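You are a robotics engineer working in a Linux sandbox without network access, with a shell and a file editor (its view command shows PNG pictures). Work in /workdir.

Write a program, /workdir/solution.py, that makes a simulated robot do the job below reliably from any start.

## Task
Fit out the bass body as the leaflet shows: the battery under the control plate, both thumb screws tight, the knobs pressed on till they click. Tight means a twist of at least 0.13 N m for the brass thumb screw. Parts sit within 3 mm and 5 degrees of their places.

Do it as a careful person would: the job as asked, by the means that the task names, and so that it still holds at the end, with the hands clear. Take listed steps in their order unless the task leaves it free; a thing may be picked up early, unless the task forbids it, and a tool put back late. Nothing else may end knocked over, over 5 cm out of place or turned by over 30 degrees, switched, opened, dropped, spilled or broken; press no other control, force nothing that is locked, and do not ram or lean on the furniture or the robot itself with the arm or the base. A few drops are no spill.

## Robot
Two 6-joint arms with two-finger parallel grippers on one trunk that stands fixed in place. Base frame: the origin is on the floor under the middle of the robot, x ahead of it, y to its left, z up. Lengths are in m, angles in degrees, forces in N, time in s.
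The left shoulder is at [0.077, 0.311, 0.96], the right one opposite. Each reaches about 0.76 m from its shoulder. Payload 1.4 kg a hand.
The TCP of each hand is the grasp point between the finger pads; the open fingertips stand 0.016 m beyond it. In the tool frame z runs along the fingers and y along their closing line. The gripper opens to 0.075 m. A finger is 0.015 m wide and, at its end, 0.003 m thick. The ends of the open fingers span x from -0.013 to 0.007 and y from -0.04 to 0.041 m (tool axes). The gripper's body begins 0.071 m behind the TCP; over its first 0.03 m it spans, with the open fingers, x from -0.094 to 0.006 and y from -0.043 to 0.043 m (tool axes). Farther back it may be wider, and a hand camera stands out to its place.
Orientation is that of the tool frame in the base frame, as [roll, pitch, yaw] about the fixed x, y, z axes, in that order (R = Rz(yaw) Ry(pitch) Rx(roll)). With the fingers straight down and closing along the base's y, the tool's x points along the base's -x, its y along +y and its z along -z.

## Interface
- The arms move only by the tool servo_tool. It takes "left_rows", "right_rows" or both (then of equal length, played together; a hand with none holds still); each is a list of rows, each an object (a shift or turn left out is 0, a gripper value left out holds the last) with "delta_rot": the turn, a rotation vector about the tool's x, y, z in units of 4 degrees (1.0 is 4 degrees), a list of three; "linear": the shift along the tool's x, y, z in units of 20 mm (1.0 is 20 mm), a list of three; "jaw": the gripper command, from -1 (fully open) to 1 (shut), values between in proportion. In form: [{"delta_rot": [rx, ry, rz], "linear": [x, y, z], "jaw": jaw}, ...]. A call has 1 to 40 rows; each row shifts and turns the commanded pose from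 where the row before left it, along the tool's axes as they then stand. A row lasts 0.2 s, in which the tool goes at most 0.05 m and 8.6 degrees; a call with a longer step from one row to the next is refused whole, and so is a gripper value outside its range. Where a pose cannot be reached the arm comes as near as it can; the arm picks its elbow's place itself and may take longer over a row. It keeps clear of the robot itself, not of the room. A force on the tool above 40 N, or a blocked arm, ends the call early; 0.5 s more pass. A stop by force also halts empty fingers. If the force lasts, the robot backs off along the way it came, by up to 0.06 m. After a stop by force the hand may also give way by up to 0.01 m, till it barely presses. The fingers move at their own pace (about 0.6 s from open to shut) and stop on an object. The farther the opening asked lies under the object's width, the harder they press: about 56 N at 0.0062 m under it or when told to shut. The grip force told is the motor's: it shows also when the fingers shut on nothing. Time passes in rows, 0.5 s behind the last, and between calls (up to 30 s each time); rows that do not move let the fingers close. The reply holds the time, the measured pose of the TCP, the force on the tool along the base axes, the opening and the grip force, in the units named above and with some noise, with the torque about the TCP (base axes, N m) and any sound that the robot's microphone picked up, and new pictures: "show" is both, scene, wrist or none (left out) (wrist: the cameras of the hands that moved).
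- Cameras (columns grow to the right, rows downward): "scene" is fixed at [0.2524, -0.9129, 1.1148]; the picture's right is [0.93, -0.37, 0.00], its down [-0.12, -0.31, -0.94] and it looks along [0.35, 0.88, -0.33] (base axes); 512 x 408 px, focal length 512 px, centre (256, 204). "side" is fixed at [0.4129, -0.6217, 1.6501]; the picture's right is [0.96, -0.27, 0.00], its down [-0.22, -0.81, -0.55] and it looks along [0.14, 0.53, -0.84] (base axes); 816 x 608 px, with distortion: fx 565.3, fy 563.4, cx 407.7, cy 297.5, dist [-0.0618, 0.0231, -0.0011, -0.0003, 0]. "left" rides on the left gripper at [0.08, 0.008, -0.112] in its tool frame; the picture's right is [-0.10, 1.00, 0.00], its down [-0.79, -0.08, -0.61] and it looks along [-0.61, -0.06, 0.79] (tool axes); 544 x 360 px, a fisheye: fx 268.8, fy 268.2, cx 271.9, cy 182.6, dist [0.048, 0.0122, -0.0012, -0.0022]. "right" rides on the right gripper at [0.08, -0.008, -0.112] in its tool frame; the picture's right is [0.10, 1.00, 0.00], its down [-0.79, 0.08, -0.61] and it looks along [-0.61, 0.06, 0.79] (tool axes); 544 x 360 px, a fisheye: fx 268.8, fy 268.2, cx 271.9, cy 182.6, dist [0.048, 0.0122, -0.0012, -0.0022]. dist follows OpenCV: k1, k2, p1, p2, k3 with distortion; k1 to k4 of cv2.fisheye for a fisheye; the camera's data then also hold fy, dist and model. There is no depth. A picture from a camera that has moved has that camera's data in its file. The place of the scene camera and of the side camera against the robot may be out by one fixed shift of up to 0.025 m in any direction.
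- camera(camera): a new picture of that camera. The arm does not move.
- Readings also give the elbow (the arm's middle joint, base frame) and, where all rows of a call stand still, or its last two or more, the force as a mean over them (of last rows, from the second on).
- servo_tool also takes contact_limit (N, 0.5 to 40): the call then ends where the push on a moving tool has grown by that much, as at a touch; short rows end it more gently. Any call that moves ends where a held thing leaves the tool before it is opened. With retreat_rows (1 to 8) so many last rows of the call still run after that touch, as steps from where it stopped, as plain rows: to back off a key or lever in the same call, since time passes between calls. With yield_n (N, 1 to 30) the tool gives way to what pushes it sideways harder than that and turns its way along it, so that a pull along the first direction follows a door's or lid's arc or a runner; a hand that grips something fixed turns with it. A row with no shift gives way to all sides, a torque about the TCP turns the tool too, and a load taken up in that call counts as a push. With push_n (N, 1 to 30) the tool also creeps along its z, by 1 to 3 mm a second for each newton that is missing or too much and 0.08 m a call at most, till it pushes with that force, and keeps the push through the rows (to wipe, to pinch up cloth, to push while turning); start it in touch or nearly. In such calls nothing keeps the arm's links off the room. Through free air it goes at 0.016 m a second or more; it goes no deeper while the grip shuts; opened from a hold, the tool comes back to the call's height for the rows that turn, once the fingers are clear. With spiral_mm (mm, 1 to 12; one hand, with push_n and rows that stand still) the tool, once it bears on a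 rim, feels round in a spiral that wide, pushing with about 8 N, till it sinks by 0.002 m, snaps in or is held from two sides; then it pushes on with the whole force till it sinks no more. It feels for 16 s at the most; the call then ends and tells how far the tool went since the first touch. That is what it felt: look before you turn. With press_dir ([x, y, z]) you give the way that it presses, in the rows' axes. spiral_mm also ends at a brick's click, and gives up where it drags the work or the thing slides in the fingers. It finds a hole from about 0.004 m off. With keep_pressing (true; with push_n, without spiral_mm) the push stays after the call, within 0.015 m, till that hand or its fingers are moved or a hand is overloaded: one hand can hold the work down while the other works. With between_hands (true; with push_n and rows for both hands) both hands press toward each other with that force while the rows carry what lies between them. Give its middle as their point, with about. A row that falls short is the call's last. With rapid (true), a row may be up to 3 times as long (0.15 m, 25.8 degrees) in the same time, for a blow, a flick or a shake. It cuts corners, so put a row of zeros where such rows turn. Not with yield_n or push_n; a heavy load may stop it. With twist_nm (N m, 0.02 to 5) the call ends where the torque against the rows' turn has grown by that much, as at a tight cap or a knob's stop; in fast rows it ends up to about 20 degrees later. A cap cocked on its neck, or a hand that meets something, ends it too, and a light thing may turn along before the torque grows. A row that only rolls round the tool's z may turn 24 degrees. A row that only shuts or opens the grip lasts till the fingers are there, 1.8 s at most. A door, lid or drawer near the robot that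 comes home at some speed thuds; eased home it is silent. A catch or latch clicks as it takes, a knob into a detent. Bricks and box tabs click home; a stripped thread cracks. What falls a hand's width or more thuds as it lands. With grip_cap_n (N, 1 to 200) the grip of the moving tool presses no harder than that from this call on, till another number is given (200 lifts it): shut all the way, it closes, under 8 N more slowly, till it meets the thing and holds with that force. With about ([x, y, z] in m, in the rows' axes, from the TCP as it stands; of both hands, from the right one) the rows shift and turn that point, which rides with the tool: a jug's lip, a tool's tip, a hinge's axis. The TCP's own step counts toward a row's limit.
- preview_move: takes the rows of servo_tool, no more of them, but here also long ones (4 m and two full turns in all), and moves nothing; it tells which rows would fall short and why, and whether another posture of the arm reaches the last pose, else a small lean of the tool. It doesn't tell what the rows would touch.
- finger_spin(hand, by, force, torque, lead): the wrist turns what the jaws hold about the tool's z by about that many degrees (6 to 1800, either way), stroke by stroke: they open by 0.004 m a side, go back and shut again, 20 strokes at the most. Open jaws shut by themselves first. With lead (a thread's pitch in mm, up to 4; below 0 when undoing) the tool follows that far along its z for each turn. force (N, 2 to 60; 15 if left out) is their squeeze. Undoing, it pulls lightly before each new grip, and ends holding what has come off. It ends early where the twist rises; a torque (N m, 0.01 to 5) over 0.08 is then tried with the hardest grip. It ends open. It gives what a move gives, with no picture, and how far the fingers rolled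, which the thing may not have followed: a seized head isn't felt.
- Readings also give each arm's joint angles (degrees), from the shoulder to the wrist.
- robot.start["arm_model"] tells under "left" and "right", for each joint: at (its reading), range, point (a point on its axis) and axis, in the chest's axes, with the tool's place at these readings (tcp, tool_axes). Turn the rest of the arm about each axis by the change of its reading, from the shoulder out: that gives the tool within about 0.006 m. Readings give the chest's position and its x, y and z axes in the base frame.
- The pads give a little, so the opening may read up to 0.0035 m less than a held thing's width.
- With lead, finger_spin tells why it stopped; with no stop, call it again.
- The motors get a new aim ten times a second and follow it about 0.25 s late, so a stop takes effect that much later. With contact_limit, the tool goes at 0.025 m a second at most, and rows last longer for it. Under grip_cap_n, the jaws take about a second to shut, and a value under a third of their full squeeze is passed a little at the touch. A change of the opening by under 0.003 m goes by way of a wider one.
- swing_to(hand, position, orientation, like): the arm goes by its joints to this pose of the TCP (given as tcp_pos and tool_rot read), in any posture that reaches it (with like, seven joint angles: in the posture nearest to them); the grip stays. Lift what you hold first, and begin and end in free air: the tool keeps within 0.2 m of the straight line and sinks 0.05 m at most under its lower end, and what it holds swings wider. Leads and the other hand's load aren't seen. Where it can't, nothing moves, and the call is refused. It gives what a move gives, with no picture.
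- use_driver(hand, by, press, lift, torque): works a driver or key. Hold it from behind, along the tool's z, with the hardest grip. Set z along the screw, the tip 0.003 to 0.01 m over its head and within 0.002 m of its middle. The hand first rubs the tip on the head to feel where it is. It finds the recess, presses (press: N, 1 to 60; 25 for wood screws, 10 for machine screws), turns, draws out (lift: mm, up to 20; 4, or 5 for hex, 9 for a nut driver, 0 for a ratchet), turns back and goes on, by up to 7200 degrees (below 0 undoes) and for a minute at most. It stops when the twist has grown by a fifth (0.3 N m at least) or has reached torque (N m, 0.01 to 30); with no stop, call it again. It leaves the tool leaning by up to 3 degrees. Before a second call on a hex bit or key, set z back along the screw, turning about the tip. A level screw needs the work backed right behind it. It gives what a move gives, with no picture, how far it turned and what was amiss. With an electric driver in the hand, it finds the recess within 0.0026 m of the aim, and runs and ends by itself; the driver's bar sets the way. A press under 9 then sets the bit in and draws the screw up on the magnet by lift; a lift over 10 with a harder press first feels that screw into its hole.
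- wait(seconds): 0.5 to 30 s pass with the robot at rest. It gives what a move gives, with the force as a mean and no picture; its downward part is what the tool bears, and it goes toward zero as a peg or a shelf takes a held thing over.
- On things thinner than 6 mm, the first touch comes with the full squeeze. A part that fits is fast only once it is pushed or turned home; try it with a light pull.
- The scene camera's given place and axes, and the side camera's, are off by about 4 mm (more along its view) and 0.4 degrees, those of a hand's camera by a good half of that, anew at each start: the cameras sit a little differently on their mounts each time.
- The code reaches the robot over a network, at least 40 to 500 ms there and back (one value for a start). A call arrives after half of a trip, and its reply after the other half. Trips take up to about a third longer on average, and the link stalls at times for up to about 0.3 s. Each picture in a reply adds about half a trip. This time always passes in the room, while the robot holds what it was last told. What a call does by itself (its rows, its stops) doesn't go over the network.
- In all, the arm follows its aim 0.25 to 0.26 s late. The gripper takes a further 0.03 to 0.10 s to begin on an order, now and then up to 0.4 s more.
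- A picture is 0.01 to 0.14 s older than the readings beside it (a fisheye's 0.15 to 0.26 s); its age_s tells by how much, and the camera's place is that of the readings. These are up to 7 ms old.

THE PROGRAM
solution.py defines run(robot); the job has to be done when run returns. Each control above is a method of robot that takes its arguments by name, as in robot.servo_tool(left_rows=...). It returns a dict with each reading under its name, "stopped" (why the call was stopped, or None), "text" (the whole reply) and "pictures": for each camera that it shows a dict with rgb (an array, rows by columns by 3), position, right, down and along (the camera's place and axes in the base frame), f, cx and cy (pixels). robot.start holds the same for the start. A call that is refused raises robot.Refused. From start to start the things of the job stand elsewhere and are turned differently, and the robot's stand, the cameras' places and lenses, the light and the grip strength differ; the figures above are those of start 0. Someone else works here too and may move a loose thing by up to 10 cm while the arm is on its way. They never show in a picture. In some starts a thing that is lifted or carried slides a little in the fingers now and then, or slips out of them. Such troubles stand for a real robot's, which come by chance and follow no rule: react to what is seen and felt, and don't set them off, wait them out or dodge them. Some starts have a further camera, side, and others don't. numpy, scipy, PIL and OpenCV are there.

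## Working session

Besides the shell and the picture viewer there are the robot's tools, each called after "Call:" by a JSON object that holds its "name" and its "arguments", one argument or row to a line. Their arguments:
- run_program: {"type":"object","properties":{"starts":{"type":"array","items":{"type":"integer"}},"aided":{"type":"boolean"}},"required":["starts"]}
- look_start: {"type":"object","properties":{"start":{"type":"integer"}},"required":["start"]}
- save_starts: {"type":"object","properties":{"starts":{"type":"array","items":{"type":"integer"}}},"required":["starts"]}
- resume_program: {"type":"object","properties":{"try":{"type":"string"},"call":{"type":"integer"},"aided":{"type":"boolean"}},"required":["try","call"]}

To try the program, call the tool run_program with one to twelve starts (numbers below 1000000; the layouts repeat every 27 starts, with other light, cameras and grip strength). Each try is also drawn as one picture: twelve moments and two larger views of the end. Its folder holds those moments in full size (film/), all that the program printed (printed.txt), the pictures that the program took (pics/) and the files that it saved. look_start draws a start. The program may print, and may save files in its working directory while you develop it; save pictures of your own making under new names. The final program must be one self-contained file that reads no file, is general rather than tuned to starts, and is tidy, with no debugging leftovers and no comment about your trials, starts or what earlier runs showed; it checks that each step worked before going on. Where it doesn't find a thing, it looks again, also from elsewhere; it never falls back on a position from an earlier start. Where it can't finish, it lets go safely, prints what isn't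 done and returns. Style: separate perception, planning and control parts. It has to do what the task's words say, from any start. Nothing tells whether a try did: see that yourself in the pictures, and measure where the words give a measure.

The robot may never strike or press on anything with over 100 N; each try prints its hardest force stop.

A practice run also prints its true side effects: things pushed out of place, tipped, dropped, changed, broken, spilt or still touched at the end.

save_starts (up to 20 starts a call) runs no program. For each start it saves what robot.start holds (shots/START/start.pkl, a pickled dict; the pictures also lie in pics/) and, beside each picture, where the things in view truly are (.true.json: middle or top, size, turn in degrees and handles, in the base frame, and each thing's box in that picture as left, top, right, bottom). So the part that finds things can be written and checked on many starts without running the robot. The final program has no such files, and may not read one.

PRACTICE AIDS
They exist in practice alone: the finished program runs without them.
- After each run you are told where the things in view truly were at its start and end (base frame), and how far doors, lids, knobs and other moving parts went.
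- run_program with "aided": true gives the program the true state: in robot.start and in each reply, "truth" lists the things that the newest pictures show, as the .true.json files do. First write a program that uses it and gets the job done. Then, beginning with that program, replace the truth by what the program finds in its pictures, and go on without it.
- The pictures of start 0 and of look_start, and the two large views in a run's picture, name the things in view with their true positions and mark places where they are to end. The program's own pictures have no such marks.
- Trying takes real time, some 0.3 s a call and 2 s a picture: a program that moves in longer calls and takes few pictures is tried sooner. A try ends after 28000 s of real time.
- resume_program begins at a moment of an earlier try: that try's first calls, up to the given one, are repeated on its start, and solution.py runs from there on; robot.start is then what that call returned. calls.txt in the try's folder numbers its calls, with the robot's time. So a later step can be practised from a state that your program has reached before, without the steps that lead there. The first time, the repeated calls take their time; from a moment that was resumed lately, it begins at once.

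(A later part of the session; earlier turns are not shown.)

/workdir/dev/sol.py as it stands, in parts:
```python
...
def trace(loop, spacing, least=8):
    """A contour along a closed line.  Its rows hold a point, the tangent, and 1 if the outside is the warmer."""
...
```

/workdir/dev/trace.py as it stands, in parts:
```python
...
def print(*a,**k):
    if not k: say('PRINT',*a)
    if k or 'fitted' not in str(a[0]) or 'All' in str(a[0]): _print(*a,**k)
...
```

Call:
{"name": "run_program", "arguments": {
  "starts": [46,49,1,6,43,51,8,18],
  "aided": true
}}

```text
start 46: the program ran to its end; ended at 681 s after 325 calls; force stops 0; side effects: saddle is still touched; picture: runs/018_start46/film.png
truly, at the start (base frame, m): sunburst bass body middle [0.502, -0.114, 0.749], turned -1.0 degrees; long black pickup middle [0.536, 0.21, 0.737], turned 177.0 degrees; short cream pickup middle [0.456, 0.129, 0.737], turned -20.0 degrees; short cream pickup middle [0.5, 0.319, 0.732], turned 4.0 degrees; brass saddle middle [0.706, 0.103, 0.727], turned -89.0 degrees; brass saddle middle [0.259, 0.177, 0.727], turned 116.0 degrees; brass saddle middle [0.277, 0.317, 0.727], turned 164.0 degrees; brass saddle middle [0.387, 0.159, 0.732], turned -16.0 degrees; rosewood thumb rest middle [0.243, -0.357, 0.728], turned 58.0 degrees; blue block battery middle [0.661, -0.428, 0.728], turned -13.0 degrees; control plate middle [0.563, -0.397, 0.742], turned -90.0 degrees; brass thumb screw middle [0.43, -0.442, 0.735], turned -17.0 degrees; brass thumb screw middle [0.364, -0.452, 0.735], turned 145.0 degrees; black control knob middle [0.5, -0.473, 0.734], turned 0.0 degrees; black control knob middle [0.458, -0.371, 0.734], turned 47.0 degrees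; black control knob middle [0.361, -0.539, 0.729], turned 138.0 degrees
truly, at the end (base frame, m): sunburst bass body middle [0.502, -0.115, 0.749], turned -1.0 degrees; long black pickup middle [0.536, 0.21, 0.737], turned 177.0 degrees; short cream pickup middle [0.456, 0.129, 0.737], turned -20.0 degrees; short cream pickup middle [0.5, 0.319, 0.732], turned 4.0 degrees; brass saddle middle [0.31, 0.495, 0.915], turned -51.0 degrees; brass saddle middle [0.259, 0.177, 0.727], turned 116.0 degrees; brass saddle middle [0.277, 0.317, 0.727], turned 164.0 degrees; brass saddle middle [0.387, 0.159, 0.732], turned -16.0 degrees; rosewood thumb rest middle [0.243, -0.357, 0.728], turned 58.0 degrees; blue block battery middle [0.661, -0.428, 0.728], turned -13.0 degrees; control plate middle [0.563, -0.397, 0.742], turned -90.0 degrees; brass thumb screw middle [0.43, -0.442, 0.735], turned -17.0 degrees; brass thumb screw middle [0.364, -0.452, 0.735], turned 145.0 degrees; black control knob middle [0.5, -0.473, 0.734], turned 0.0 degrees; black control knob middle [0.458, -0.371, 0.734], turned 47.0 degrees; black control knob middle [0.361, -0.539, 0.729], turned 138.0 degrees
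a look was left out: the arm fell short of a pose
a look was left out: the arm fell short of a pose
a look was left out: the arm fell short of a pose
a look was left out: the arm fell short of a pose
a look was left out: the arm fell short of a pose
a look was left out: the arm fell short of a pose
325 calls, cpu 23 s, wall 963 s

start 49: the program ran to its end; ended at 515 s after 289 calls; force stops 0; side effects: saddle is still touched; picture: runs/018_start49/film.png
truly, at the start (base frame, m): sunburst bass body middle [0.605, -0.066, 0.749], turned 0.0 degrees; long black pickup middle [0.47, 0.213, 0.737], turned 90.0 degrees; short cream pickup middle [0.359, 0.183, 0.732], turned -82.0 degrees; short cream pickup middle [0.571, 0.229, 0.737], turned 80.0 degrees; brass saddle middle [0.645, 0.271, 0.732], turned -5.0 degrees; brass saddle middle [0.563, 0.355, 0.727], turned 168.0 degrees; brass saddle middle [0.441, 0.389, 0.728], turned 18.0 degrees; brass saddle middle [0.737, 0.18, 0.727], turned 67.0 degrees; rosewood thumb rest middle [0.75, -0.32, 0.728], turned 144.0 degrees; blue block battery middle [0.462, -0.284, 0.733], turned -25.0 degrees; control plate middle [0.663, -0.347, 0.742], turned -90.0 degrees; brass thumb screw middle [0.351, -0.443, 0.73], turned -48.0 degrees; brass thumb screw middle [0.545, -0.299, 0.735], turned 59.0 degrees; black control knob middle [0.543, -0.472, 0.729], turned -69.0 degrees; black control knob middle [0.597, -0.391, 0.734], turned 78.0 degrees; black control knob middle [0.418, -0.384, 0.734], turned 131.0 degrees
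truly, at the end (base frame, m): sunburst bass body middle [0.605, -0.066, 0.749], turned 0.0 degrees; long black pickup middle [0.47, 0.213, 0.737], turned 90.0 degrees; short cream pickup middle [0.359, 0.183, 0.732], turned -82.0 degrees; short cream pickup middle [0.571, 0.229, 0.737], turned 80.0 degrees; brass saddle middle [0.645, 0.271, 0.732], turned -5.0 degrees; brass saddle middle [0.563, 0.355, 0.727], turned 168.0 degrees; brass saddle middle [0.441, 0.389, 0.728], turned 18.0 degrees; brass saddle middle [0.305, 0.493, 0.925], turned 130.0 degrees; rosewood thumb rest middle [0.75, -0.32, 0.728], turned 144.0 degrees; blue block battery middle [0.462, -0.284, 0.733], turned -25.0 degrees; control plate middle [0.663, -0.347, 0.742], turned -90.0 degrees; brass thumb screw middle [0.351, -0.443, 0.73], turned -48.0 degrees; brass thumb screw middle [0.545, -0.299, 0.735], turned 59.0 degrees; black control knob middle [0.543, -0.472, 0.729], turned -69.0 degrees; black control knob middle [0.597, -0.391, 0.734], turned 78.0 degrees; black control knob middle [0.418, -0.384, 0.734], turned 131.0 degrees
289 calls, cpu 28 s, wall 826 s

start 1: the program ran to its end; ended at 1500 s after 620 calls; force stops 0; side effects: plate screw is still touched; picture: runs/018_start1/film.png
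truly, at the start (base frame, m): sunburst bass body middle [0.509, -0.059, 0.749], turned -1.0 degrees; long black pickup middle [0.402, 0.401, 0.732], turned -133.0 degrees; short cream pickup middle [0.705, 0.238, 0.732], turned 58.0 degrees; short cream pickup middle [0.63, 0.21, 0.732], turned -169.0 degrees; brass saddle middle [0.488, 0.258, 0.732], turned 39.0 degrees; brass saddle middle [0.502, 0.213, 0.732], turned 11.0 degrees; brass saddle middle [0.507, 0.133, 0.727], turned -18.0 degrees; brass saddle middle [0.254, 0.302, 0.727], turned 85.0 degrees; rosewood thumb rest middle [0.46, -0.299, 0.733], turned -59.0 degrees; blue block battery middle [0.315, -0.515, 0.728], turned 37.0 degrees; control plate middle [0.641, -0.354, 0.735], turned -107.0 degrees; brass thumb screw middle [0.3, -0.323, 0.735], turned 114.0 degrees; brass thumb screw middle [0.343, -0.48, 0.73], turned -50.0 degrees; black control knob middle [0.382, -0.503, 0.729], turned 25.0 degrees; black control knob middle [0.447, -0.391, 0.734], turned -128.0 degrees; black control knob middle [0.344, -0.333, 0.734], turned 127.0 degrees
truly, at the end (base frame, m): sunburst bass body middle [0.511, -0.06, 0.749], turned -3.0 degrees; long black pickup middle [0.402, 0.401, 0.732], turned -133.0 degrees; short cream pickup middle [0.705, 0.238, 0.732], turned 58.0 degrees; short cream pickup middle [0.63, 0.21, 0.732], turned -169.0 degrees; brass saddle middle [0.488, 0.258, 0.732], turned 39.0 degrees; brass saddle middle [0.502, 0.213, 0.732], turned 11.0 degrees; brass saddle middle [0.507, 0.133, 0.727], turned -18.0 degrees; brass saddle middle [0.254, 0.302, 0.727], turned 85.0 degrees; rosewood thumb rest middle [0.471, -0.326, 0.733], turned -52.0 degrees; blue block battery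 middle [0.365, -0.131, 0.736], turned -3.0 degrees; control plate middle [0.651, -0.358, 0.735], turned -96.0 degrees; brass thumb screw middle [0.335, -0.37, 0.735], turned 49.0 degrees; brass thumb screw middle [0.302, -0.496, 0.918], turned 78.0 degrees; black control knob middle [0.382, -0.503, 0.729], turned 25.0 degrees; black control knob middle [0.469, -0.419, 0.734], turned -121.0 degrees; black control knob middle [0.36, -0.374, 0.734], turned 134.0 degrees
a look was left out: the arm fell short of a pose
a look was left out: the arm fell short of a pose
a look was left out: the arm fell short of a pose
a look was left out: the arm fell short of a pose
a look was left out: the arm fell short of a pose
a look was left out: the arm fell short of a pose
a look was left out: the arm fell short of a pose
a look was left out: the arm fell short of a pose
a look was left out: the arm fell short of a pose
a look was left out: the arm fell short of a pose
a look was left out: the arm fell short of a pose
a look was left out: the arm fell short of a pose
a look was left out: the arm fell short of a pose
a look was left out: the arm fell short of a pose
a look was left out: the arm fell short of a pose
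a look was left out: the arm fell short of a pose
a look was left out: the arm fell short of a pose
a look was left out: the arm fell short of a pose
control plate: it isn't where it was seen
control plate: it isn't where it was seen
control plate: it isn't where it was seen
control plate: it isn't where it was seen
control plate: it isn't where it was seen
control plate: it isn't where it was seen
control plate: it isn't where it was seen
control plate: it isn't where it was seen
control plate: it isn't where it was seen
control plate: it isn't where it was seen
control plate: it isn't where it was seen
620 calls, cpu 188 s, wall 2085 s

start 6: the program ran to its end; ended at 1027 s after 466 calls; force stops 0; side effects: plate screw is still touched; picture: runs/018_start6/film.png
truly, at the start (base frame, m): sunburst bass body middle [0.559, 0.056, 0.749], turned -1.0 degrees; long black pickup middle [0.659, 0.304, 0.732], turned -31.0 degrees; short cream pickup middle [0.587, 0.499, 0.732], turned 102.0 degrees; short cream pickup middle [0.446, 0.382, 0.737], turned 58.0 degrees; brass saddle middle [0.379, 0.343, 0.732], turned 66.0 degrees; brass saddle middle [0.302, 0.289, 0.727], turned -142.0 degrees; brass saddle middle [0.452, 0.303, 0.732], turned -162.0 degrees; brass saddle middle [0.46, 0.263, 0.732], turned 99.0 degrees; rosewood thumb rest middle [0.376, -0.22, 0.733], turned -84.0 degrees; blue block battery middle [0.59, -0.394, 0.728], turned 122.0 degrees; control plate middle [0.613, -0.247, 0.742], turned -90.0 degrees; brass thumb screw middle [0.533, -0.361, 0.73], turned 48.0 degrees; brass thumb screw middle [0.544, -0.114, 0.73], turned 109.0 degrees; black control knob middle [0.691, -0.325, 0.729], turned -159.0 degrees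; black control knob middle [0.44, -0.375, 0.729], turned -8.0 degrees; black control knob middle [0.312, -0.249, 0.729], turned -141.0 degrees
truly, at the end (base frame, m): sunburst bass body middle [0.558, 0.055, 0.749], turned -1.0 degrees; long black pickup middle [0.659, 0.304, 0.732], turned -31.0 degrees; short cream pickup middle [0.587, 0.499, 0.732], turned 102.0 degrees; short cream pickup middle [0.446, 0.382, 0.737], turned 58.0 degrees; brass saddle middle [0.379, 0.343, 0.732], turned 66.0 degrees; brass saddle middle [0.302, 0.289, 0.727], turned -142.0 degrees; brass saddle middle [0.452, 0.303, 0.732], turned -162.0 degrees; brass saddle middle [0.46, 0.263, 0.732], turned 99.0 degrees; rosewood thumb rest middle [0.376, -0.22, 0.733], turned -84.0 degrees; blue block battery middle [0.415, -0.02, 0.736], turned -1.0 degrees; control plate middle [0.415, -0.021, 0.766], turned -1.0 degrees; brass thumb screw middle [0.533, -0.361, 0.73], turned 48.0 degrees; brass thumb screw middle [0.303, -0.504, 0.922], turned 121.0 degrees; black control knob middle [0.691, -0.325, 0.729], turned -159.0 degrees; black control knob middle [0.44, -0.375, 0.729], turned -8.0 degrees; black control knob middle [0.312, -0.249, 0.729], turned -141.0 degrees
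466 calls, cpu 65 s, wall 1627 s

start 43: the program ran to its end; ended at 1935 s after 699 calls; force stops 1, the hardest at 40 N; side effects: plate screw is still touched; picture: runs/018_start43/film.png
truly, at the start (base frame, m): sunburst bass body middle [0.513, 0.001, 0.749], turned 0.0 degrees; long black pickup middle [0.553, 0.279, 0.737], turned 0.0 degrees; short cream pickup middle [0.4, 0.317, 0.737], turned -115.0 degrees; short cream pickup middle [0.493, 0.319, 0.737], turned 62.0 degrees; brass saddle middle [0.647, 0.2, 0.727], turned -148.0 degrees; brass saddle middle [0.45, 0.442, 0.728], turned 166.0 degrees; brass saddle middle [0.344, 0.345, 0.732], turned 24.0 degrees; brass saddle middle [0.399, 0.427, 0.727], turned -109.0 degrees; rosewood thumb rest middle [0.37, -0.493, 0.728], turned -10.0 degrees; blue block battery middle [0.498, -0.44, 0.728], turned 5.0 degrees; control plate middle [0.568, -0.272, 0.742], turned -88.0 degrees; brass thumb screw middle [0.367, -0.168, 0.73], turned -169.0 degrees; brass thumb screw middle [0.237, -0.213, 0.73], turned -42.0 degrees; black control knob middle [0.504, -0.282, 0.734], turned -36.0 degrees; black control knob middle [0.441, -0.251, 0.734], turned 146.0 degrees; black control knob middle [0.326, -0.436, 0.729], turned 45.0 degrees
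truly, at the end (base frame, m): sunburst bass body middle [0.509, -0.013, 0.749], turned 0.0 degrees; long black pickup middle [0.553, 0.279, 0.737], turned 0.0 degrees; short cream pickup middle [0.4, 0.317, 0.737], turned -115.0 degrees; short cream pickup middle [0.493, 0.319, 0.737], turned 62.0 degrees; brass saddle middle [0.647, 0.2, 0.727], turned -148.0 degrees; brass saddle middle [0.45, 0.442, 0.728], turned 166.0 degrees; brass saddle middle [0.344, 0.345, 0.732], turned 24.0 degrees; brass saddle middle [0.399, 0.427, 0.727], turned -109.0 degrees; rosewood thumb rest middle [0.37, -0.493, 0.728], turned -10.0 degrees; blue block battery middle [0.375, 0.018, 0.77], turned 28.0 degrees; control plate middle [0.568, -0.272, 0.742], turned -88.0 degrees; brass thumb screw middle [0.442, -0.092, 0.77], turned -78.0 degrees; brass thumb screw middle [0.237, -0.213, 0.73], turned -42.0 degrees; black control knob middle [0.504, -0.282, 0.734], turned -36.0 degrees; black control knob middle [0.441, -0.251, 0.734], turned 146.0 degrees; black control knob middle [0.324, -0.436, 0.729], turned 44.0 degrees
battery: it doesn't go into its seat
battery: stopped in row 6 (right hand): the force on the tool passed its limit at 40 N (the readings are from after the stop); the commanded pose is now the measured one
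battery: stopped in row 13 (left hand): the held thing left the tool; the commanded pose is now the measured one
battery: no grasp suits its seat
battery: no grasp suits its seat
battery: no grasp suits its seat
battery: no grasp suits its seat
battery: no grasp suits its seat
battery: no grasp suits its seat
battery: no grasp suits its seat
battery: no grasp suits its seat
control plate: no grasp suits its seat
control plate: no grasp suits its seat
control plate: no grasp suits its seat
control plate: no grasp suits its seat
control plate: no grasp suits its seat
control plate: no grasp suits its seat
control plate: no grasp suits its seat
control plate: no grasp suits its seat
control plate: no grasp suits its seat
control plate: no grasp suits its seat
control plate: no grasp suits its seat
                                                      ^^^^^^^^^^^^^^^^^^^^^^^^^^^^^^^^^^^^
RuntimeError: dev time limit

699 calls, cpu 343 s, wall 2704 s

start 51: the program ran to its end; ended at 690 s after 366 calls; force stops 0; side effects: plate screw is still touched; picture: runs/018_start51/film.png
truly, at the start (base frame, m): sunburst bass body middle [0.517, 0.049, 0.749], turned 0.0 degrees; long black pickup middle [0.446, 0.351, 0.737], turned 100.0 degrees; short cream pickup middle [0.339, 0.463, 0.732], turned -111.0 degrees; short cream pickup middle [0.272, 0.353, 0.732], turned 148.0 degrees; brass saddle middle [0.279, 0.271, 0.727], turned -108.0 degrees; brass saddle middle [0.342, 0.352, 0.732], turned 134.0 degrees; brass saddle middle [0.649, 0.34, 0.727], turned -70.0 degrees; brass saddle middle [0.611, 0.261, 0.727], turned -40.0 degrees; rosewood thumb rest middle [0.628, -0.174, 0.728], turned -102.0 degrees; blue block battery middle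 [0.244, -0.309, 0.728], turned -48.0 degrees; control plate middle [0.557, -0.245, 0.742], turned -90.0 degrees; brass thumb screw middle [0.244, -0.227, 0.73], turned -71.0 degrees; brass thumb screw middle [0.536, -0.401, 0.73], turned -1.0 degrees; black control knob middle [0.638, -0.278, 0.729], turned 176.0 degrees; black control knob middle [0.39, -0.193, 0.734], turned -134.0 degrees; black control knob middle [0.46, -0.208, 0.734], turned 136.0 degrees
truly, at the end (base frame, m): sunburst bass body middle [0.517, 0.051, 0.749], turned 0.0 degrees; long black pickup middle [0.446, 0.351, 0.737], turned 100.0 degrees; short cream pickup middle [0.339, 0.463, 0.732], turned -111.0 degrees; short cream pickup middle [0.272, 0.353, 0.732], turned 148.0 degrees; brass saddle middle [0.279, 0.271, 0.727], turned -108.0 degrees; brass saddle middle [0.342, 0.352, 0.732], turned 134.0 degrees; brass saddle middle [0.649, 0.34, 0.727], turned -70.0 degrees; brass saddle middle [0.611, 0.261, 0.727], turned -40.0 degrees; rosewood thumb rest middle [0.628, -0.174, 0.728], turned -102.0 degrees; blue block battery middle [0.376, -0.029, 0.736], turned 1.0 degrees; control plate middle [0.376, -0.029, 0.766], turned 180.0 degrees; brass thumb screw middle [0.244, -0.227, 0.73], turned -71.0 degrees; brass thumb screw middle [0.303, -0.499, 0.922], turned -95.0 degrees; black control knob middle [0.638, -0.278, 0.729], turned 176.0 degrees; black control knob middle [0.39, -0.193, 0.734], turned -134.0 degrees; black control knob middle [0.46, -0.208, 0.734], turned 136.0 degrees
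366 calls, cpu 34 s, wall 1065 s

start 8: the program ran to its end; ended at 588 s after 309 calls; force stops 0; side effects: saddle is still touched; picture: runs/018_start8/film.png
truly, at the start (base frame, m): sunburst bass body middle [0.603, -0.005, 0.749], turned 0.0 degrees; long black pickup middle [0.777, 0.228, 0.732], turned 175.0 degrees; short cream pickup middle [0.567, 0.274, 0.737], turned 147.0 degrees; short cream pickup middle [0.366, 0.2, 0.732], turned 89.0 degrees; brass saddle middle [0.496, 0.236, 0.732], turned 110.0 degrees; brass saddle middle [0.339, 0.312, 0.727], turned -166.0 degrees; brass saddle middle [0.37, 0.25, 0.727], turned -83.0 degrees; brass saddle middle [0.457, 0.277, 0.732], turned -84.0 degrees; rosewood thumb rest middle [0.338, -0.304, 0.728], turned 112.0 degrees; blue block battery middle [0.516, -0.451, 0.728], turned 24.0 degrees; control plate middle [0.648, -0.303, 0.742], turned -91.0 degrees; brass thumb screw middle [0.47, -0.189, 0.73], turned 0.0 degrees; brass thumb screw middle [0.447, -0.346, 0.735], turned -47.0 degrees; black control knob middle [0.397, -0.257, 0.734], turned -157.0 degrees; black control knob middle [0.529, -0.333, 0.734], turned 82.0 degrees; black control knob middle [0.736, -0.335, 0.729], turned 41.0 degrees
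truly, at the end (base frame, m): sunburst bass body middle [0.603, -0.005, 0.749], turned 0.0 degrees; long black pickup middle [0.724, 0.236, 0.732], turned 170.0 degrees; short cream pickup middle [0.567, 0.274, 0.737], turned 147.0 degrees; short cream pickup middle [0.366, 0.2, 0.732], turned 89.0 degrees; brass saddle middle [0.298, 0.497, 0.923], turned 129.0 degrees; brass saddle middle [0.339, 0.312, 0.727], turned -166.0 degrees; brass saddle middle [0.37, 0.25, 0.727], turned -83.0 degrees; brass saddle middle [0.457, 0.277, 0.732], turned -84.0 degrees; rosewood thumb rest middle [0.338, -0.304, 0.728], turned 112.0 degrees; blue block battery middle [0.516, -0.451, 0.728], turned 24.0 degrees; control plate middle [0.648, -0.303, 0.742], turned -91.0 degrees; brass thumb screw middle [0.47, -0.189, 0.73], turned 0.0 degrees; brass thumb screw middle [0.447, -0.346, 0.735], turned -47.0 degrees; black control knob middle [0.397, -0.257, 0.734], turned -157.0 degrees; black control knob middle [0.529, -0.333, 0.734], turned 82.0 degrees; black control knob middle [0.736, -0.335, 0.729], turned 41.0 degrees
309 calls, cpu 14 s, wall 950 s

start 18: the program ran to its end; ended at 634 s after 333 calls; force stops 1, the hardest at 40 N; side effects: saddle is still touched; picture: runs/018_start18/film.png
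truly, at the start (base frame, m): sunburst bass body middle [0.605, -0.048, 0.749], turned -2.0 degrees; long black pickup middle [0.653, 0.229, 0.737], turned 0.0 degrees; short cream pickup middle [0.566, 0.241, 0.737], turned 167.0 degrees; short cream pickup middle [0.508, 0.253, 0.737], turned -7.0 degrees; brass saddle middle [0.732, 0.287, 0.727], turned -71.0 degrees; brass saddle middle [0.361, 0.36, 0.727], turned 141.0 degrees; brass saddle middle [0.376, 0.192, 0.727], turned -24.0 degrees; brass saddle middle [0.778, 0.153, 0.727], turned -177.0 degrees; rosewood thumb rest middle [0.35, -0.339, 0.728], turned -137.0 degrees; blue block battery middle [0.565, -0.382, 0.733], turned 180.0 degrees; control plate middle [0.656, -0.376, 0.742], turned 101.0 degrees; brass thumb screw middle [0.477, -0.472, 0.73], turned -125.0 degrees; brass thumb screw middle [0.783, -0.262, 0.73], turned 116.0 degrees; black control knob middle [0.411, -0.478, 0.729], turned -111.0 degrees; black control knob middle [0.557, -0.296, 0.734], turned 141.0 degrees; black control knob middle [0.493, -0.428, 0.734], turned 156.0 degrees
truly, at the end (base frame, m): sunburst bass body middle [0.605, -0.048, 0.749], turned -2.0 degrees; long black pickup middle [0.622, 0.245, 0.737], turned -34.0 degrees; short cream pickup middle [0.561, 0.243, 0.737], turned 167.0 degrees; short cream pickup middle [0.503, 0.255, 0.737], turned -7.0 degrees; brass saddle middle [0.732, 0.287, 0.727], turned -71.0 degrees; brass saddle middle [0.361, 0.36, 0.727], turned 141.0 degrees; brass saddle middle [0.376, 0.192, 0.727], turned -24.0 degrees; brass saddle middle [0.299, 0.494, 0.92], turned -140.0 degrees; rosewood thumb rest middle [0.35, -0.339, 0.728], turned -137.0 degrees; blue block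 battery middle [0.565, -0.382, 0.733], turned 180.0 degrees; control plate middle [0.656, -0.376, 0.742], turned 101.0 degrees; brass thumb screw middle [0.477, -0.472, 0.73], turned -125.0 degrees; brass thumb screw middle [0.783, -0.262, 0.73], turned 116.0 degrees; black control knob middle [0.411, -0.478, 0.729], turned -111.0 degrees; black control knob middle [0.557, -0.296, 0.734], turned 141.0 degrees; black control knob middle [0.493, -0.428, 0.734], turned 156.0 degrees
stopped in row 2 (left hand): the force on the tool passed its limit at 40 N (the readings are from after the stop); the commanded pose is now the measured one
333 calls, cpu 16 s, wall 1027 s
```

```bash
cd /workdir && cat > dev/n.py <<'E'
import re,glob,collections,numpy as np
for f in sorted(glob.glob('/workdir/runs/018_start*/trace.txt')):
    D=collections.defaultdict(list); pk=''
    for l in open(f):
        if ' PICK ' in l: pk=l.split('>')[1].split('[')[0]+l.split()[2]
        if ' RUB ' in l:
            w=l.split(); A=[np.array(x.split(),float) for x in re.findall(r'\[([-\d. e+]+)\]',l)][1:]
            if len(A)==1: D[w[2]].append('.'); continue
            z=[a[2] for a in A]; D[w[2]].append('%.0f>%.0f/%d'%(z[0],z[-1],len(z)-2))
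    print(f.split('/')[-2],pk)
    for k,v in D.items(): print('    ',k,*v)
E
python dev/n.py
```

```text
018_start1  r0.28 t60 j6:-54 m17 screw
     5 2>2/5 2>9/5 2>2/5 1>2/5 1>1/5
     8 . 8>8/6 2>2/6 2>1/6 2>2/6
     spiral 2>-2/0 9>-6/0 2>-3/0 2>-3/0 2>-4/0
     12 2>2/5 2>2/5 2>1/5 2>1/5 1>1/5
     3 . 2>2/4 1>2/4 2>1/4 2>2/4
018_start18  r0.51 t54 j6:-41 m47 saddle
     5 . . 4>4/5 4>4/5 4>4/5
     8 4>5/6 5>5/6 4>4/6 4>4/6 .
     spiral 3>1/0 4>2/0 4>1/0 4>2/0 4>2/0
     12 4>0/3 3>-0/2 3>-0/3 4>5/5
     3 4>4/4 4>4/4 3>4/4 4>4/4 4>0/4
018_start43  r0.45 t0 j6:28 m28 screw
     5 2>2/5 1>1/5 .
     8 2>-0/6 . .
     spiral . . .
     12 1>1/5 2>1/5
     3 1>-1/4 .
018_start46  r0.50 t48 j6:27 m60 saddle
     5 3>-0/4 . . . 5>5/5
     8 4>0/6 5>5/6 5>2/6 4>0/4 .
     spiral 4>3/0 4>2/0 5>2/0 5>3/0 5>2/0
     12 4>-0/2 3>-0/1 . 4>0/4 .
     3 5>5/4 5>5/4 4>5/4 5>5/4 4>0/4
018_start49  r0.52 t42 j6:44 m52 saddle
     5 2>2/5 . . . 2>1/5
     8 2>2/6 . . . 2>3/6
     spiral . . . . 2>-1/0
     12 . . . . .
     3 2>2/4 2>1/4 . 2>2/4 .
018_start51  r0.47 t0 j6:-52 m21 screw
     5 4>4/5 3>3/5 4>4/5 . .
     8 . 3>4/6 . . .
     spiral . . 4>-4/0 . .
     12 . . . 3>3/5 .
     3 . . . . .
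018_start6  r0.51 t-42 j6:100 m17 screw
     5 3>3/5 3>3/5 7>3/4 7>3/3 6>7/5
     8 7>8/6 8>8/6 3>3/6 3>2/6 2>2/6
     spiral 8>3/0 7>3/0 7>3/0 7>2/0 6>2/0
     12 8>8/5 7>5/5 5>2/4 5>2/5 6>2/4
     3 8>7/4 7>8/4 3>2/4 6>6/4 6>7/4
018_start8  r0.49 t6 j6:46 m18 saddle
     5 4>4/5 4>4/5 4>4/5 . .
     8 2>0/6 . 4>0/3 3>0/1 4>4/6
     spiral 4>3/0 4>3/0 . . 3>-2/0
     12 4>0/5 4>-0/5 4>4/5 3>-0/1 4>4/5
     3 . . . 3>-0/4 .
```

```bash
cd /workdir && for s in 18 46 8; do N=1100 W=220 ./tt 018 $s 'RUB (12|spiral)'; echo; done; for s in 1 6; do N=800 W=200 ./tt 018 $s 'RUB (12|spiral)'; echo; done; N=700 W=350 ./tt 018 18 '!'
```

```text
88 RUB spiral [-0.2 2. ] [0.3 2.1 3.1] [-1.3 1.2 0.9] [(0.773, 4)]
102 RUB 12 [-1.2 -1.6] [-0.4 -0.9 3.6] [-0.2 -1. 3.5] [-0.1 -1.2 3.2] [-0.2 -1. -0.3] [-0.7 -1.1 0.3] [(0.773, 2)]
139 RUB spiral [0.9 1.8] [5.7 -1.8 4.5] [6. -6.4 2.1] [(0.778, 10)]
153 RUB 12 [-1.9 -0.7] [-0.8 -0.9 3.3] [-0.4 -0.8 3.1] [-0.4 -0.8 -0.3] [-0.7 -0.8 -0. ] [(0.773, 2)]
196 RUB spiral [1.7 1. ] [4.5 -1.4 4. ] [6.7 -4.2 0.8] [(0.778, 10)]
251 RUB spiral [2. -0.1] [6.5 -1.6 4. ] [7. -7.6 2.5] [(0.778, 9)]
266 RUB 12 [-1.4 1.4] [-0.5 0.9 2.9] [-0.4 -0.7 2.7] [-0.3 -0.9 2.5] [-0.6 -0.6 -0.8] [-1.1 -0.4 -0.1] [(0.773, 2)]
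302 RUB spiral [1.6 -1.1] [5.9 -6.7 4.2] [8.9 -15.3 2.3] [(0.78, 13)]
320 RUB 12 [-0.4 2. ] [4.3 -0.3 4.5] [8.6 -1.8 4.2] [8.8 -1.9 4.1] [10.8 -2.3 4.1] [14.4 -2.5 4.8] [14.7 -2.5 4.7] [11.4 -3.1 4.9] [(0.778, 4)]

107 RUB spiral [1.1 1.6] [2.5 -3.1 3.7] [0.4 -20.3 2.9] [(0.778, 13)]
120 RUB 12 [-2. -0.4] [-2. -1.3 3.6] [-1.1 -0.9 2.9] [-1.1 -0.4 -0.4] [-1.9 -0.8 -0.4] [(0.773, 1)]
157 RUB spiral [1.8 0.8] [4.8 -6.3 4.5] [10.2 -20.9 2.4] [(0.775, 7)]
169 RUB 12 [-1.9 0.7] [-2.2 -0.3 3.4] [-1.5 0.1 -0.3] [-1.5 0. -0.1] [(0.772, 0)]
206 RUB spiral [2. -0.3] [6.5 -7.2 4.9] [13. -19.2 2.1] [(0.775, 5)]
216 RUB 12 [-1.2 1.6] [-0.9 0.1 -0.1] [(0.772, 0)]
251 RUB spiral [1.5 -1.4] [4.5 -7.8 4.9] [9. -19.8 2.6] [(0.775, 6)]
266 RUB 12 [-0.2 2. ] [0.1 -0.4 4. ] [0.4 -0.3 3.6] [0.4 -0.7 3.6] [0.8 -0.8 3.6] [0.5 -0.1 -0.4] [-0.2 -0.2 0.2] [(0.773, 2)]
302 RUB spiral [0.5 -1.9] [4.3 -9.4 5. ] [8.9 -20.7 2.2] [(0.775, 5)]
312 RUB 12 [0.9 1.8] [1.2 1.1 0. ] [(0.773, 0)]

94 RUB spiral [1.4 -1.4] [1.2 -2. 3.7] [1.1 -4.1 2.6] [(0.777, 1)]
111 RUB 12 [-0.1 2. ] [2.5 -0. 3.9] [3.4 0.1 4.3] [5. -1. 4.] [5.5 -1.5 4. ] [4.5 -1.9 4. ] [1.6 -1. -0.5] [0.7 -0.1 0.4] [(0.773, 2)]
142 RUB spiral [0.4 -2. ] [0.7 -3. 4.2] [2.7 -4.2 2.7] [(0.778, 4)]
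159 RUB 12 [1. 1.7] [2.7 -0.4 3.8] [3.5 -0.7 3.8] [5.8 -1.6 4.1] [6.6 -2.5 4. ] [5.1 -2.7 4.2] [2.1 -2.4 3.6] [0.1 -0.7 -0.2] [(0.773, 1)]
193 RUB spiral [-0.7 -1.9] [-1.4 -2. -0.7] [(0.773, 1)]
209 RUB 12 [1.8 0.9] [2.1 -0.7 3.7] [3.3 -0.8 4.1] [4.7 -1.7 4.3] [5.7 -1.7 3.9] [6.6 -1.9 4. ] [7.5 -2.2 3.9] [6.5 -1.2 4.4] [(0.777, 2)]
235 RUB spiral [-1.6 -1.2] [-1.6 -1.8 -0.2] [(0.773, 1)]
247 RUB 12 [2. -0.2] [1.4 -0.4 2.9] [1.4 -0.1 -0.7] [1.1 0.1 -0.4] [(0.773, 1)]
284 RUB spiral [-2. -0.2] [-2.2 -1.5 2.6] [0.9 0.3 -1.8] [(0.773, 1)]
301 RUB 12 [1.6 -1.2] [2.5 -2.8 3.7] [2.2 -3.9 3.8] [3.1 -3.7 3.9] [3.9 -4.7 3.5] [4.4 -6.2 3.5] [5.1 -10.4 3.4] [4.1 -9.6 4.3] [(0.778, 2)]

361 RUB spiral [1.6 -1.1] [6.8 2.5 2. ] [4.6 10.6 -1.8] [(0.772, 14)]
378 RUB 12 [-0.4 2. ] [4.5 7.5 2.3] [6.8 8. 1.7] [5.5 6.4 1.6] [4.8 5.5 1.7] [3.7 4. 1.2] [6.2 3.3 1.3] [5.6 6.3 2.4] [(0.772, 4)]
410 RUB spiral [0.8 -1.8] [16.5 13. 8.7] [20.8 22. -6.4] [(0.766, 13)]
427 RUB 12 [0.7 1.9] [4.9 7. 1.7] [7. 7.8 1.4] [6. 6.7 0.8] [4.4 5.2 1. ] [6.9 4.5 0.9] [7.4 3.4 0.9] [6.3 5.2 1.7] [(0.772, 5)]
470 RUB spiral [-0.3 -2. ] [3.8 1.7 1.9] [-0.5 -0.7 -3. ] [(0.772, 16)]
487 RUB 12 [1.6 1.2] [4.3 5.5 1.6] [7.8 7.2 0.9] [7.4 5.7 0.6] [6.4 3.8 0.5] [6.8 3.4 0.3] [9. 2.2 0.4] [7.3 4.2 1.4] [(0.772, 5)]
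530 RUB spiral [-1.4 -1.5] [2.6 2.5 1.6] [-0.9 -2.1 -3.4] [(0.772, 16)]
547 RUB 12 [2. 0.2] [6.5 5.2 1.8] [9.1 5.7 0.8] [9.5 4. 0.9] [9.4 3. 0.6] [7.2 2.1 0.5] [9.3 1.4 0.5] [8.8 3.4 1.3] [(0.772,
196 RUB spiral [-1.6 -1.1] [-0.1 1.9 7.6] [-1.5 4.2 2.7] [(0.774, 14)]
214 RUB 12 [2. -0.3] [4.4 2.6 7.5] [6.5 3. 7.5] [5.9 2.3 7.8] [7.1 2. 7.3] [12.3 -4.2 5.2] [10.2 -2.2 7.1] [9.8 -0.8 7.7] [(0.775, 2)]
257 RUB spiral [-2. -0.1] [0.3 2.6 7.2] [-0.5 1.5 2.6] [(0.774, 15)]
275 RUB 12 [1.5 -1.3] [5.1 0.8 7.2] [6.9 0.9 7.5] [6.4 0.8 7. ] [7.6 -0.6 7.5] [12.6 -4.3 5.3] [12.9 -6.2 4.8] [11.1 -4.1 5.3] [(0.772, 3)]
317 RUB spiral [-1.7 1. ] [-0.3 6. 7. ] [-0.6 6.8 2.8] [(0.775, 14)]
334 RUB 12 [0.6 -1.9] [2.8 1. 4.8] [3.9 0.1 4.4] [4. -0.2 4.3] [2.4 -1.6 2.2] [2.6 -1.6 1.8] [1. -0.1 2.3] [(0.77, 0)]
375 RUB spiral [-0.9 1.8] [1. 4.4 6.6] [1.5 6. 2.1] [(0.775, 13)]
393 RUB 12 [-0.5 -1.9] [1.3 0. 4.6] [2.4 -0.7 4. ] [2.8 -1.6 4.2] [3.1 -2.4 4.1] [3.1 -3.6 1.8] [3.1 -3.6 1.5] [1. -1.5 2.1] [(0.77
88 ! servo_tool {'stopped': 'stopped in row 3 (left hand): it sank and bears again, or is held from two sides; the commanded pose is now the measured one', 'the left tool went since the first touch': [-0.0016, -0.0005, -0.0034], 'stopped in row 3 (left hand)': 'it sank and bears again, or is held from two sides; the commanded pose is now the measur
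139 ! servo_tool {'the left tool went since the first touch': [0.0006, -0.001, -0.0002]}
196 ! servo_tool {'the left tool went since the first touch': [0.0004, -0.0006, -0.0006]}
208 ! servo_tool {'stopped': 'stopped in row 2 (left hand): the force on the tool passed its limit at 40 N (the readings are from after the stop); the commanded pose is n
```

```bash
cd /workdir && ls && ls src dev && wc -l src/* && cat /tmp/plan.txt | tail -40 | cut -c1-200
```

```text
__pycache__
build.py
dev
e.py
ed.py
pics
plan.sh
pp
runs
shots
solution.py
src
src_015
src_017
start0
tr.py
tt
v
dev:
a1.py
a2.py
ba.pkl
ba.py
blk.py
cam0.py
col.py
crops.py
drift.py
e1.py
e2.py
ebase.py
ev.py
fing.py
fitconst.py
fitkin.py
fk2.py
geo.py
hist.py
hold1.py
kin0.py
lag.py
lg.py
meas.py
mkviews.py
mock.py
n.py
p1.py
p2.py
pk.py
pk2.py
rec.py
recal.py
ref.pkl
right.py
rp.py
sfm.py
sol.py
solve7.pkl
solve7.py
st.py
t0.py
tcal.py
tdet.py
tdet2.py
thold.py
tpl.py
tplan.py
trace.py
trev.py
views.pkl
x1.py
x2.py

src:
00_head.py
10_geometry.py
15_shapes.py
17_parts.py
20_arm_model.py
30_vision.py
35_calibration.py
40_parts_seen.py
45_world.py
50_planning.py
60_control.py
65_skills.py
70_job.py
    17 src/00_head.py
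    84 src/10_geometry.py
    72 src/15_shapes.py
    79 src/17_parts.py
   104 src/20_arm_model.py
   154 src/30_vision.py
   223 src/35_calibration.py
   239 src/40_parts_seen.py
   190 src/45_world.py
   367 src/50_planning.py
   133 src/60_control.py
   212 src/65_skills.py
   188 src/70_job.py
  2062 total
0 38s saddle0:NOGRASP r0.663,pinch r0.66 t51 j6:25 m9 slope2 g32 > r0.46 t51 j6:85 m32,l2 long0:NOGRASP r0.579,pinch r0.58 t36 j6:-44 m29 slope-4 g60 > r0.40 t36 j6:-17 m44,l0 rest0:r4,l0 battery0:r5,
1 59s saddle0:NOGRASP r0.477,pinch r0.48 t18 j6:-11 m49 slope-3 g53 > r0.38 t18 j6:16 m61,l0 saddle3:r5,r2 battery0:r5,r2 screw0:r5,r1
2 12s cream1:l4,l0
3 26s saddle1:l8,r2 saddle2:l5,l3 saddle3:l6,l3 cream1:l3,l0 battery0:r5,r2
4 15s saddle3:l4,r1 battery0:r6,r2 knob1:NOGRASP r0.554,pinch r0.55 t51 j6:-63 m29 slope1 g67 > r0.37 t51 j6:42 m35,r2
5 15s battery0:r5,r2 knob0:r5
6 64s long0:l6 battery0:r5,r2 screw0:r5,r1
7 12s cream0:l3,r1 long0:NOGRASP r0.695,drag r0.70 t54 j6:94 m21 [-36.  17.],NOGRASP r0.657,pinch r0.65 t52 j6:7 m14 slope-13 g74 > r0.41 t52 j6:96 m21,l1
8 45s long0:NOGRASP r0.721,drag r0.72 t65 j6:93 m15 [-80.   8.],NOGRASP r0.641,pinch r0.63 t48 j6:44 m17 slope8 g74 > r0.39 t48 j6:96 m21,l0 battery0:r5,r2 screw0:NOGRASP r0.425,pinch r0.43 t1 j6:54 m
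9 8s saddle2:l6,l3 saddle3:r4,r2 rest0:r7,r0 screw0:r6
10 5s saddle2:l5,l2
11 7s saddle0:NOGRASP r0.665,pinch r0.65 t47 j6:-3 m18 slope2 g39 > r0.37 t47 j6:69 m43,l0 battery0:r5,r2
12 5s 
13 9s saddle1:NOGRASP r0.487,pinch r0.49 t9 j6:16 m26 slope-3 g39 > r0.45 t9 j6:-92 m25,l2 long0:NOGRASP r0.549,pinch r0.55 t25 j6:-48 m25 slope-2 g53 > r0.45 t25 j6:58 m55,l0 rest0:r4,l0
14 7s cream0:l5,r2 long0:NOGRASP r0.662,pinch r0.66 t51 j6:24 m15 slope5 g46 > r0.39 t51 j6:84 m33,l0 rest0:NOGRASP r0.636,pinch r0.63 t48 j6:0 m26 slope-10 g67 > r0.38 t48 j6:97 m20,r0
15 35s long0:NOGRASP r0.689,drag r0.69 t50 j6:95 m18 [-43.  21.],l2 battery0:r5 screw1:r7,r0
16 55s screw0:r6,r1
17 16s battery0:r7,r2
18 10s saddle0:NOGRASP r0.733,drag r0.74 t70 j6:82 m4 [-74.  15.],l1 saddle1:NOGRASP r0.672,pinch r0.66 t50 j6:22 m11 slope2 g46 > r0.37 t50 j6:-30 m33,l3 cream0:l3,r1 long0:NOGRASP r0.597,pinch r0.59
19 14s saddle2:l4,r2 rest0:r3,r0 battery0:r5,r2
20 15s saddle3:NOGRASP r0.165,pinch r0.17 t-31 j6:-21 m46 slope1 g39 > r0.46 t-31 j6:-76 m31,l0 knob2:r6
21 20s saddle3:l6,l3 rest0:r9,r1 battery0:r5,r2 knob1:r6
22 16s saddle0:NOGRASP r0.688,drag r0.69 t50 j6:95 m21 [-33.  15.],l4 saddle1:l5,r2 cream0:l4,r1 rest0:NOGRASP r0.690,pinch r0.68 t53 j6:28 m15 slope14 g32 > r0.45 t53 j6:33 m42,r1 knob1:r6
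23 14s saddle1:l7,r2 cream0:l4,l1 rest0:r5,r0
24 20s saddle1:NOGRASP r0.552,pinch r0.56 t27 j6:-4 m31 slope1 g39 > r0.38 t27 j6:-4 m50,l2 rest0:NOGRASP r0.582,pinch r0.58 t45 j6:-10 m49 slope1 g74 > r0.46 t45 j6:80 m37,r1 battery0:r5,r2
25 4s 
26 11s saddle0:l6 saddle2:l5,r2 battery0:r7,r2
```

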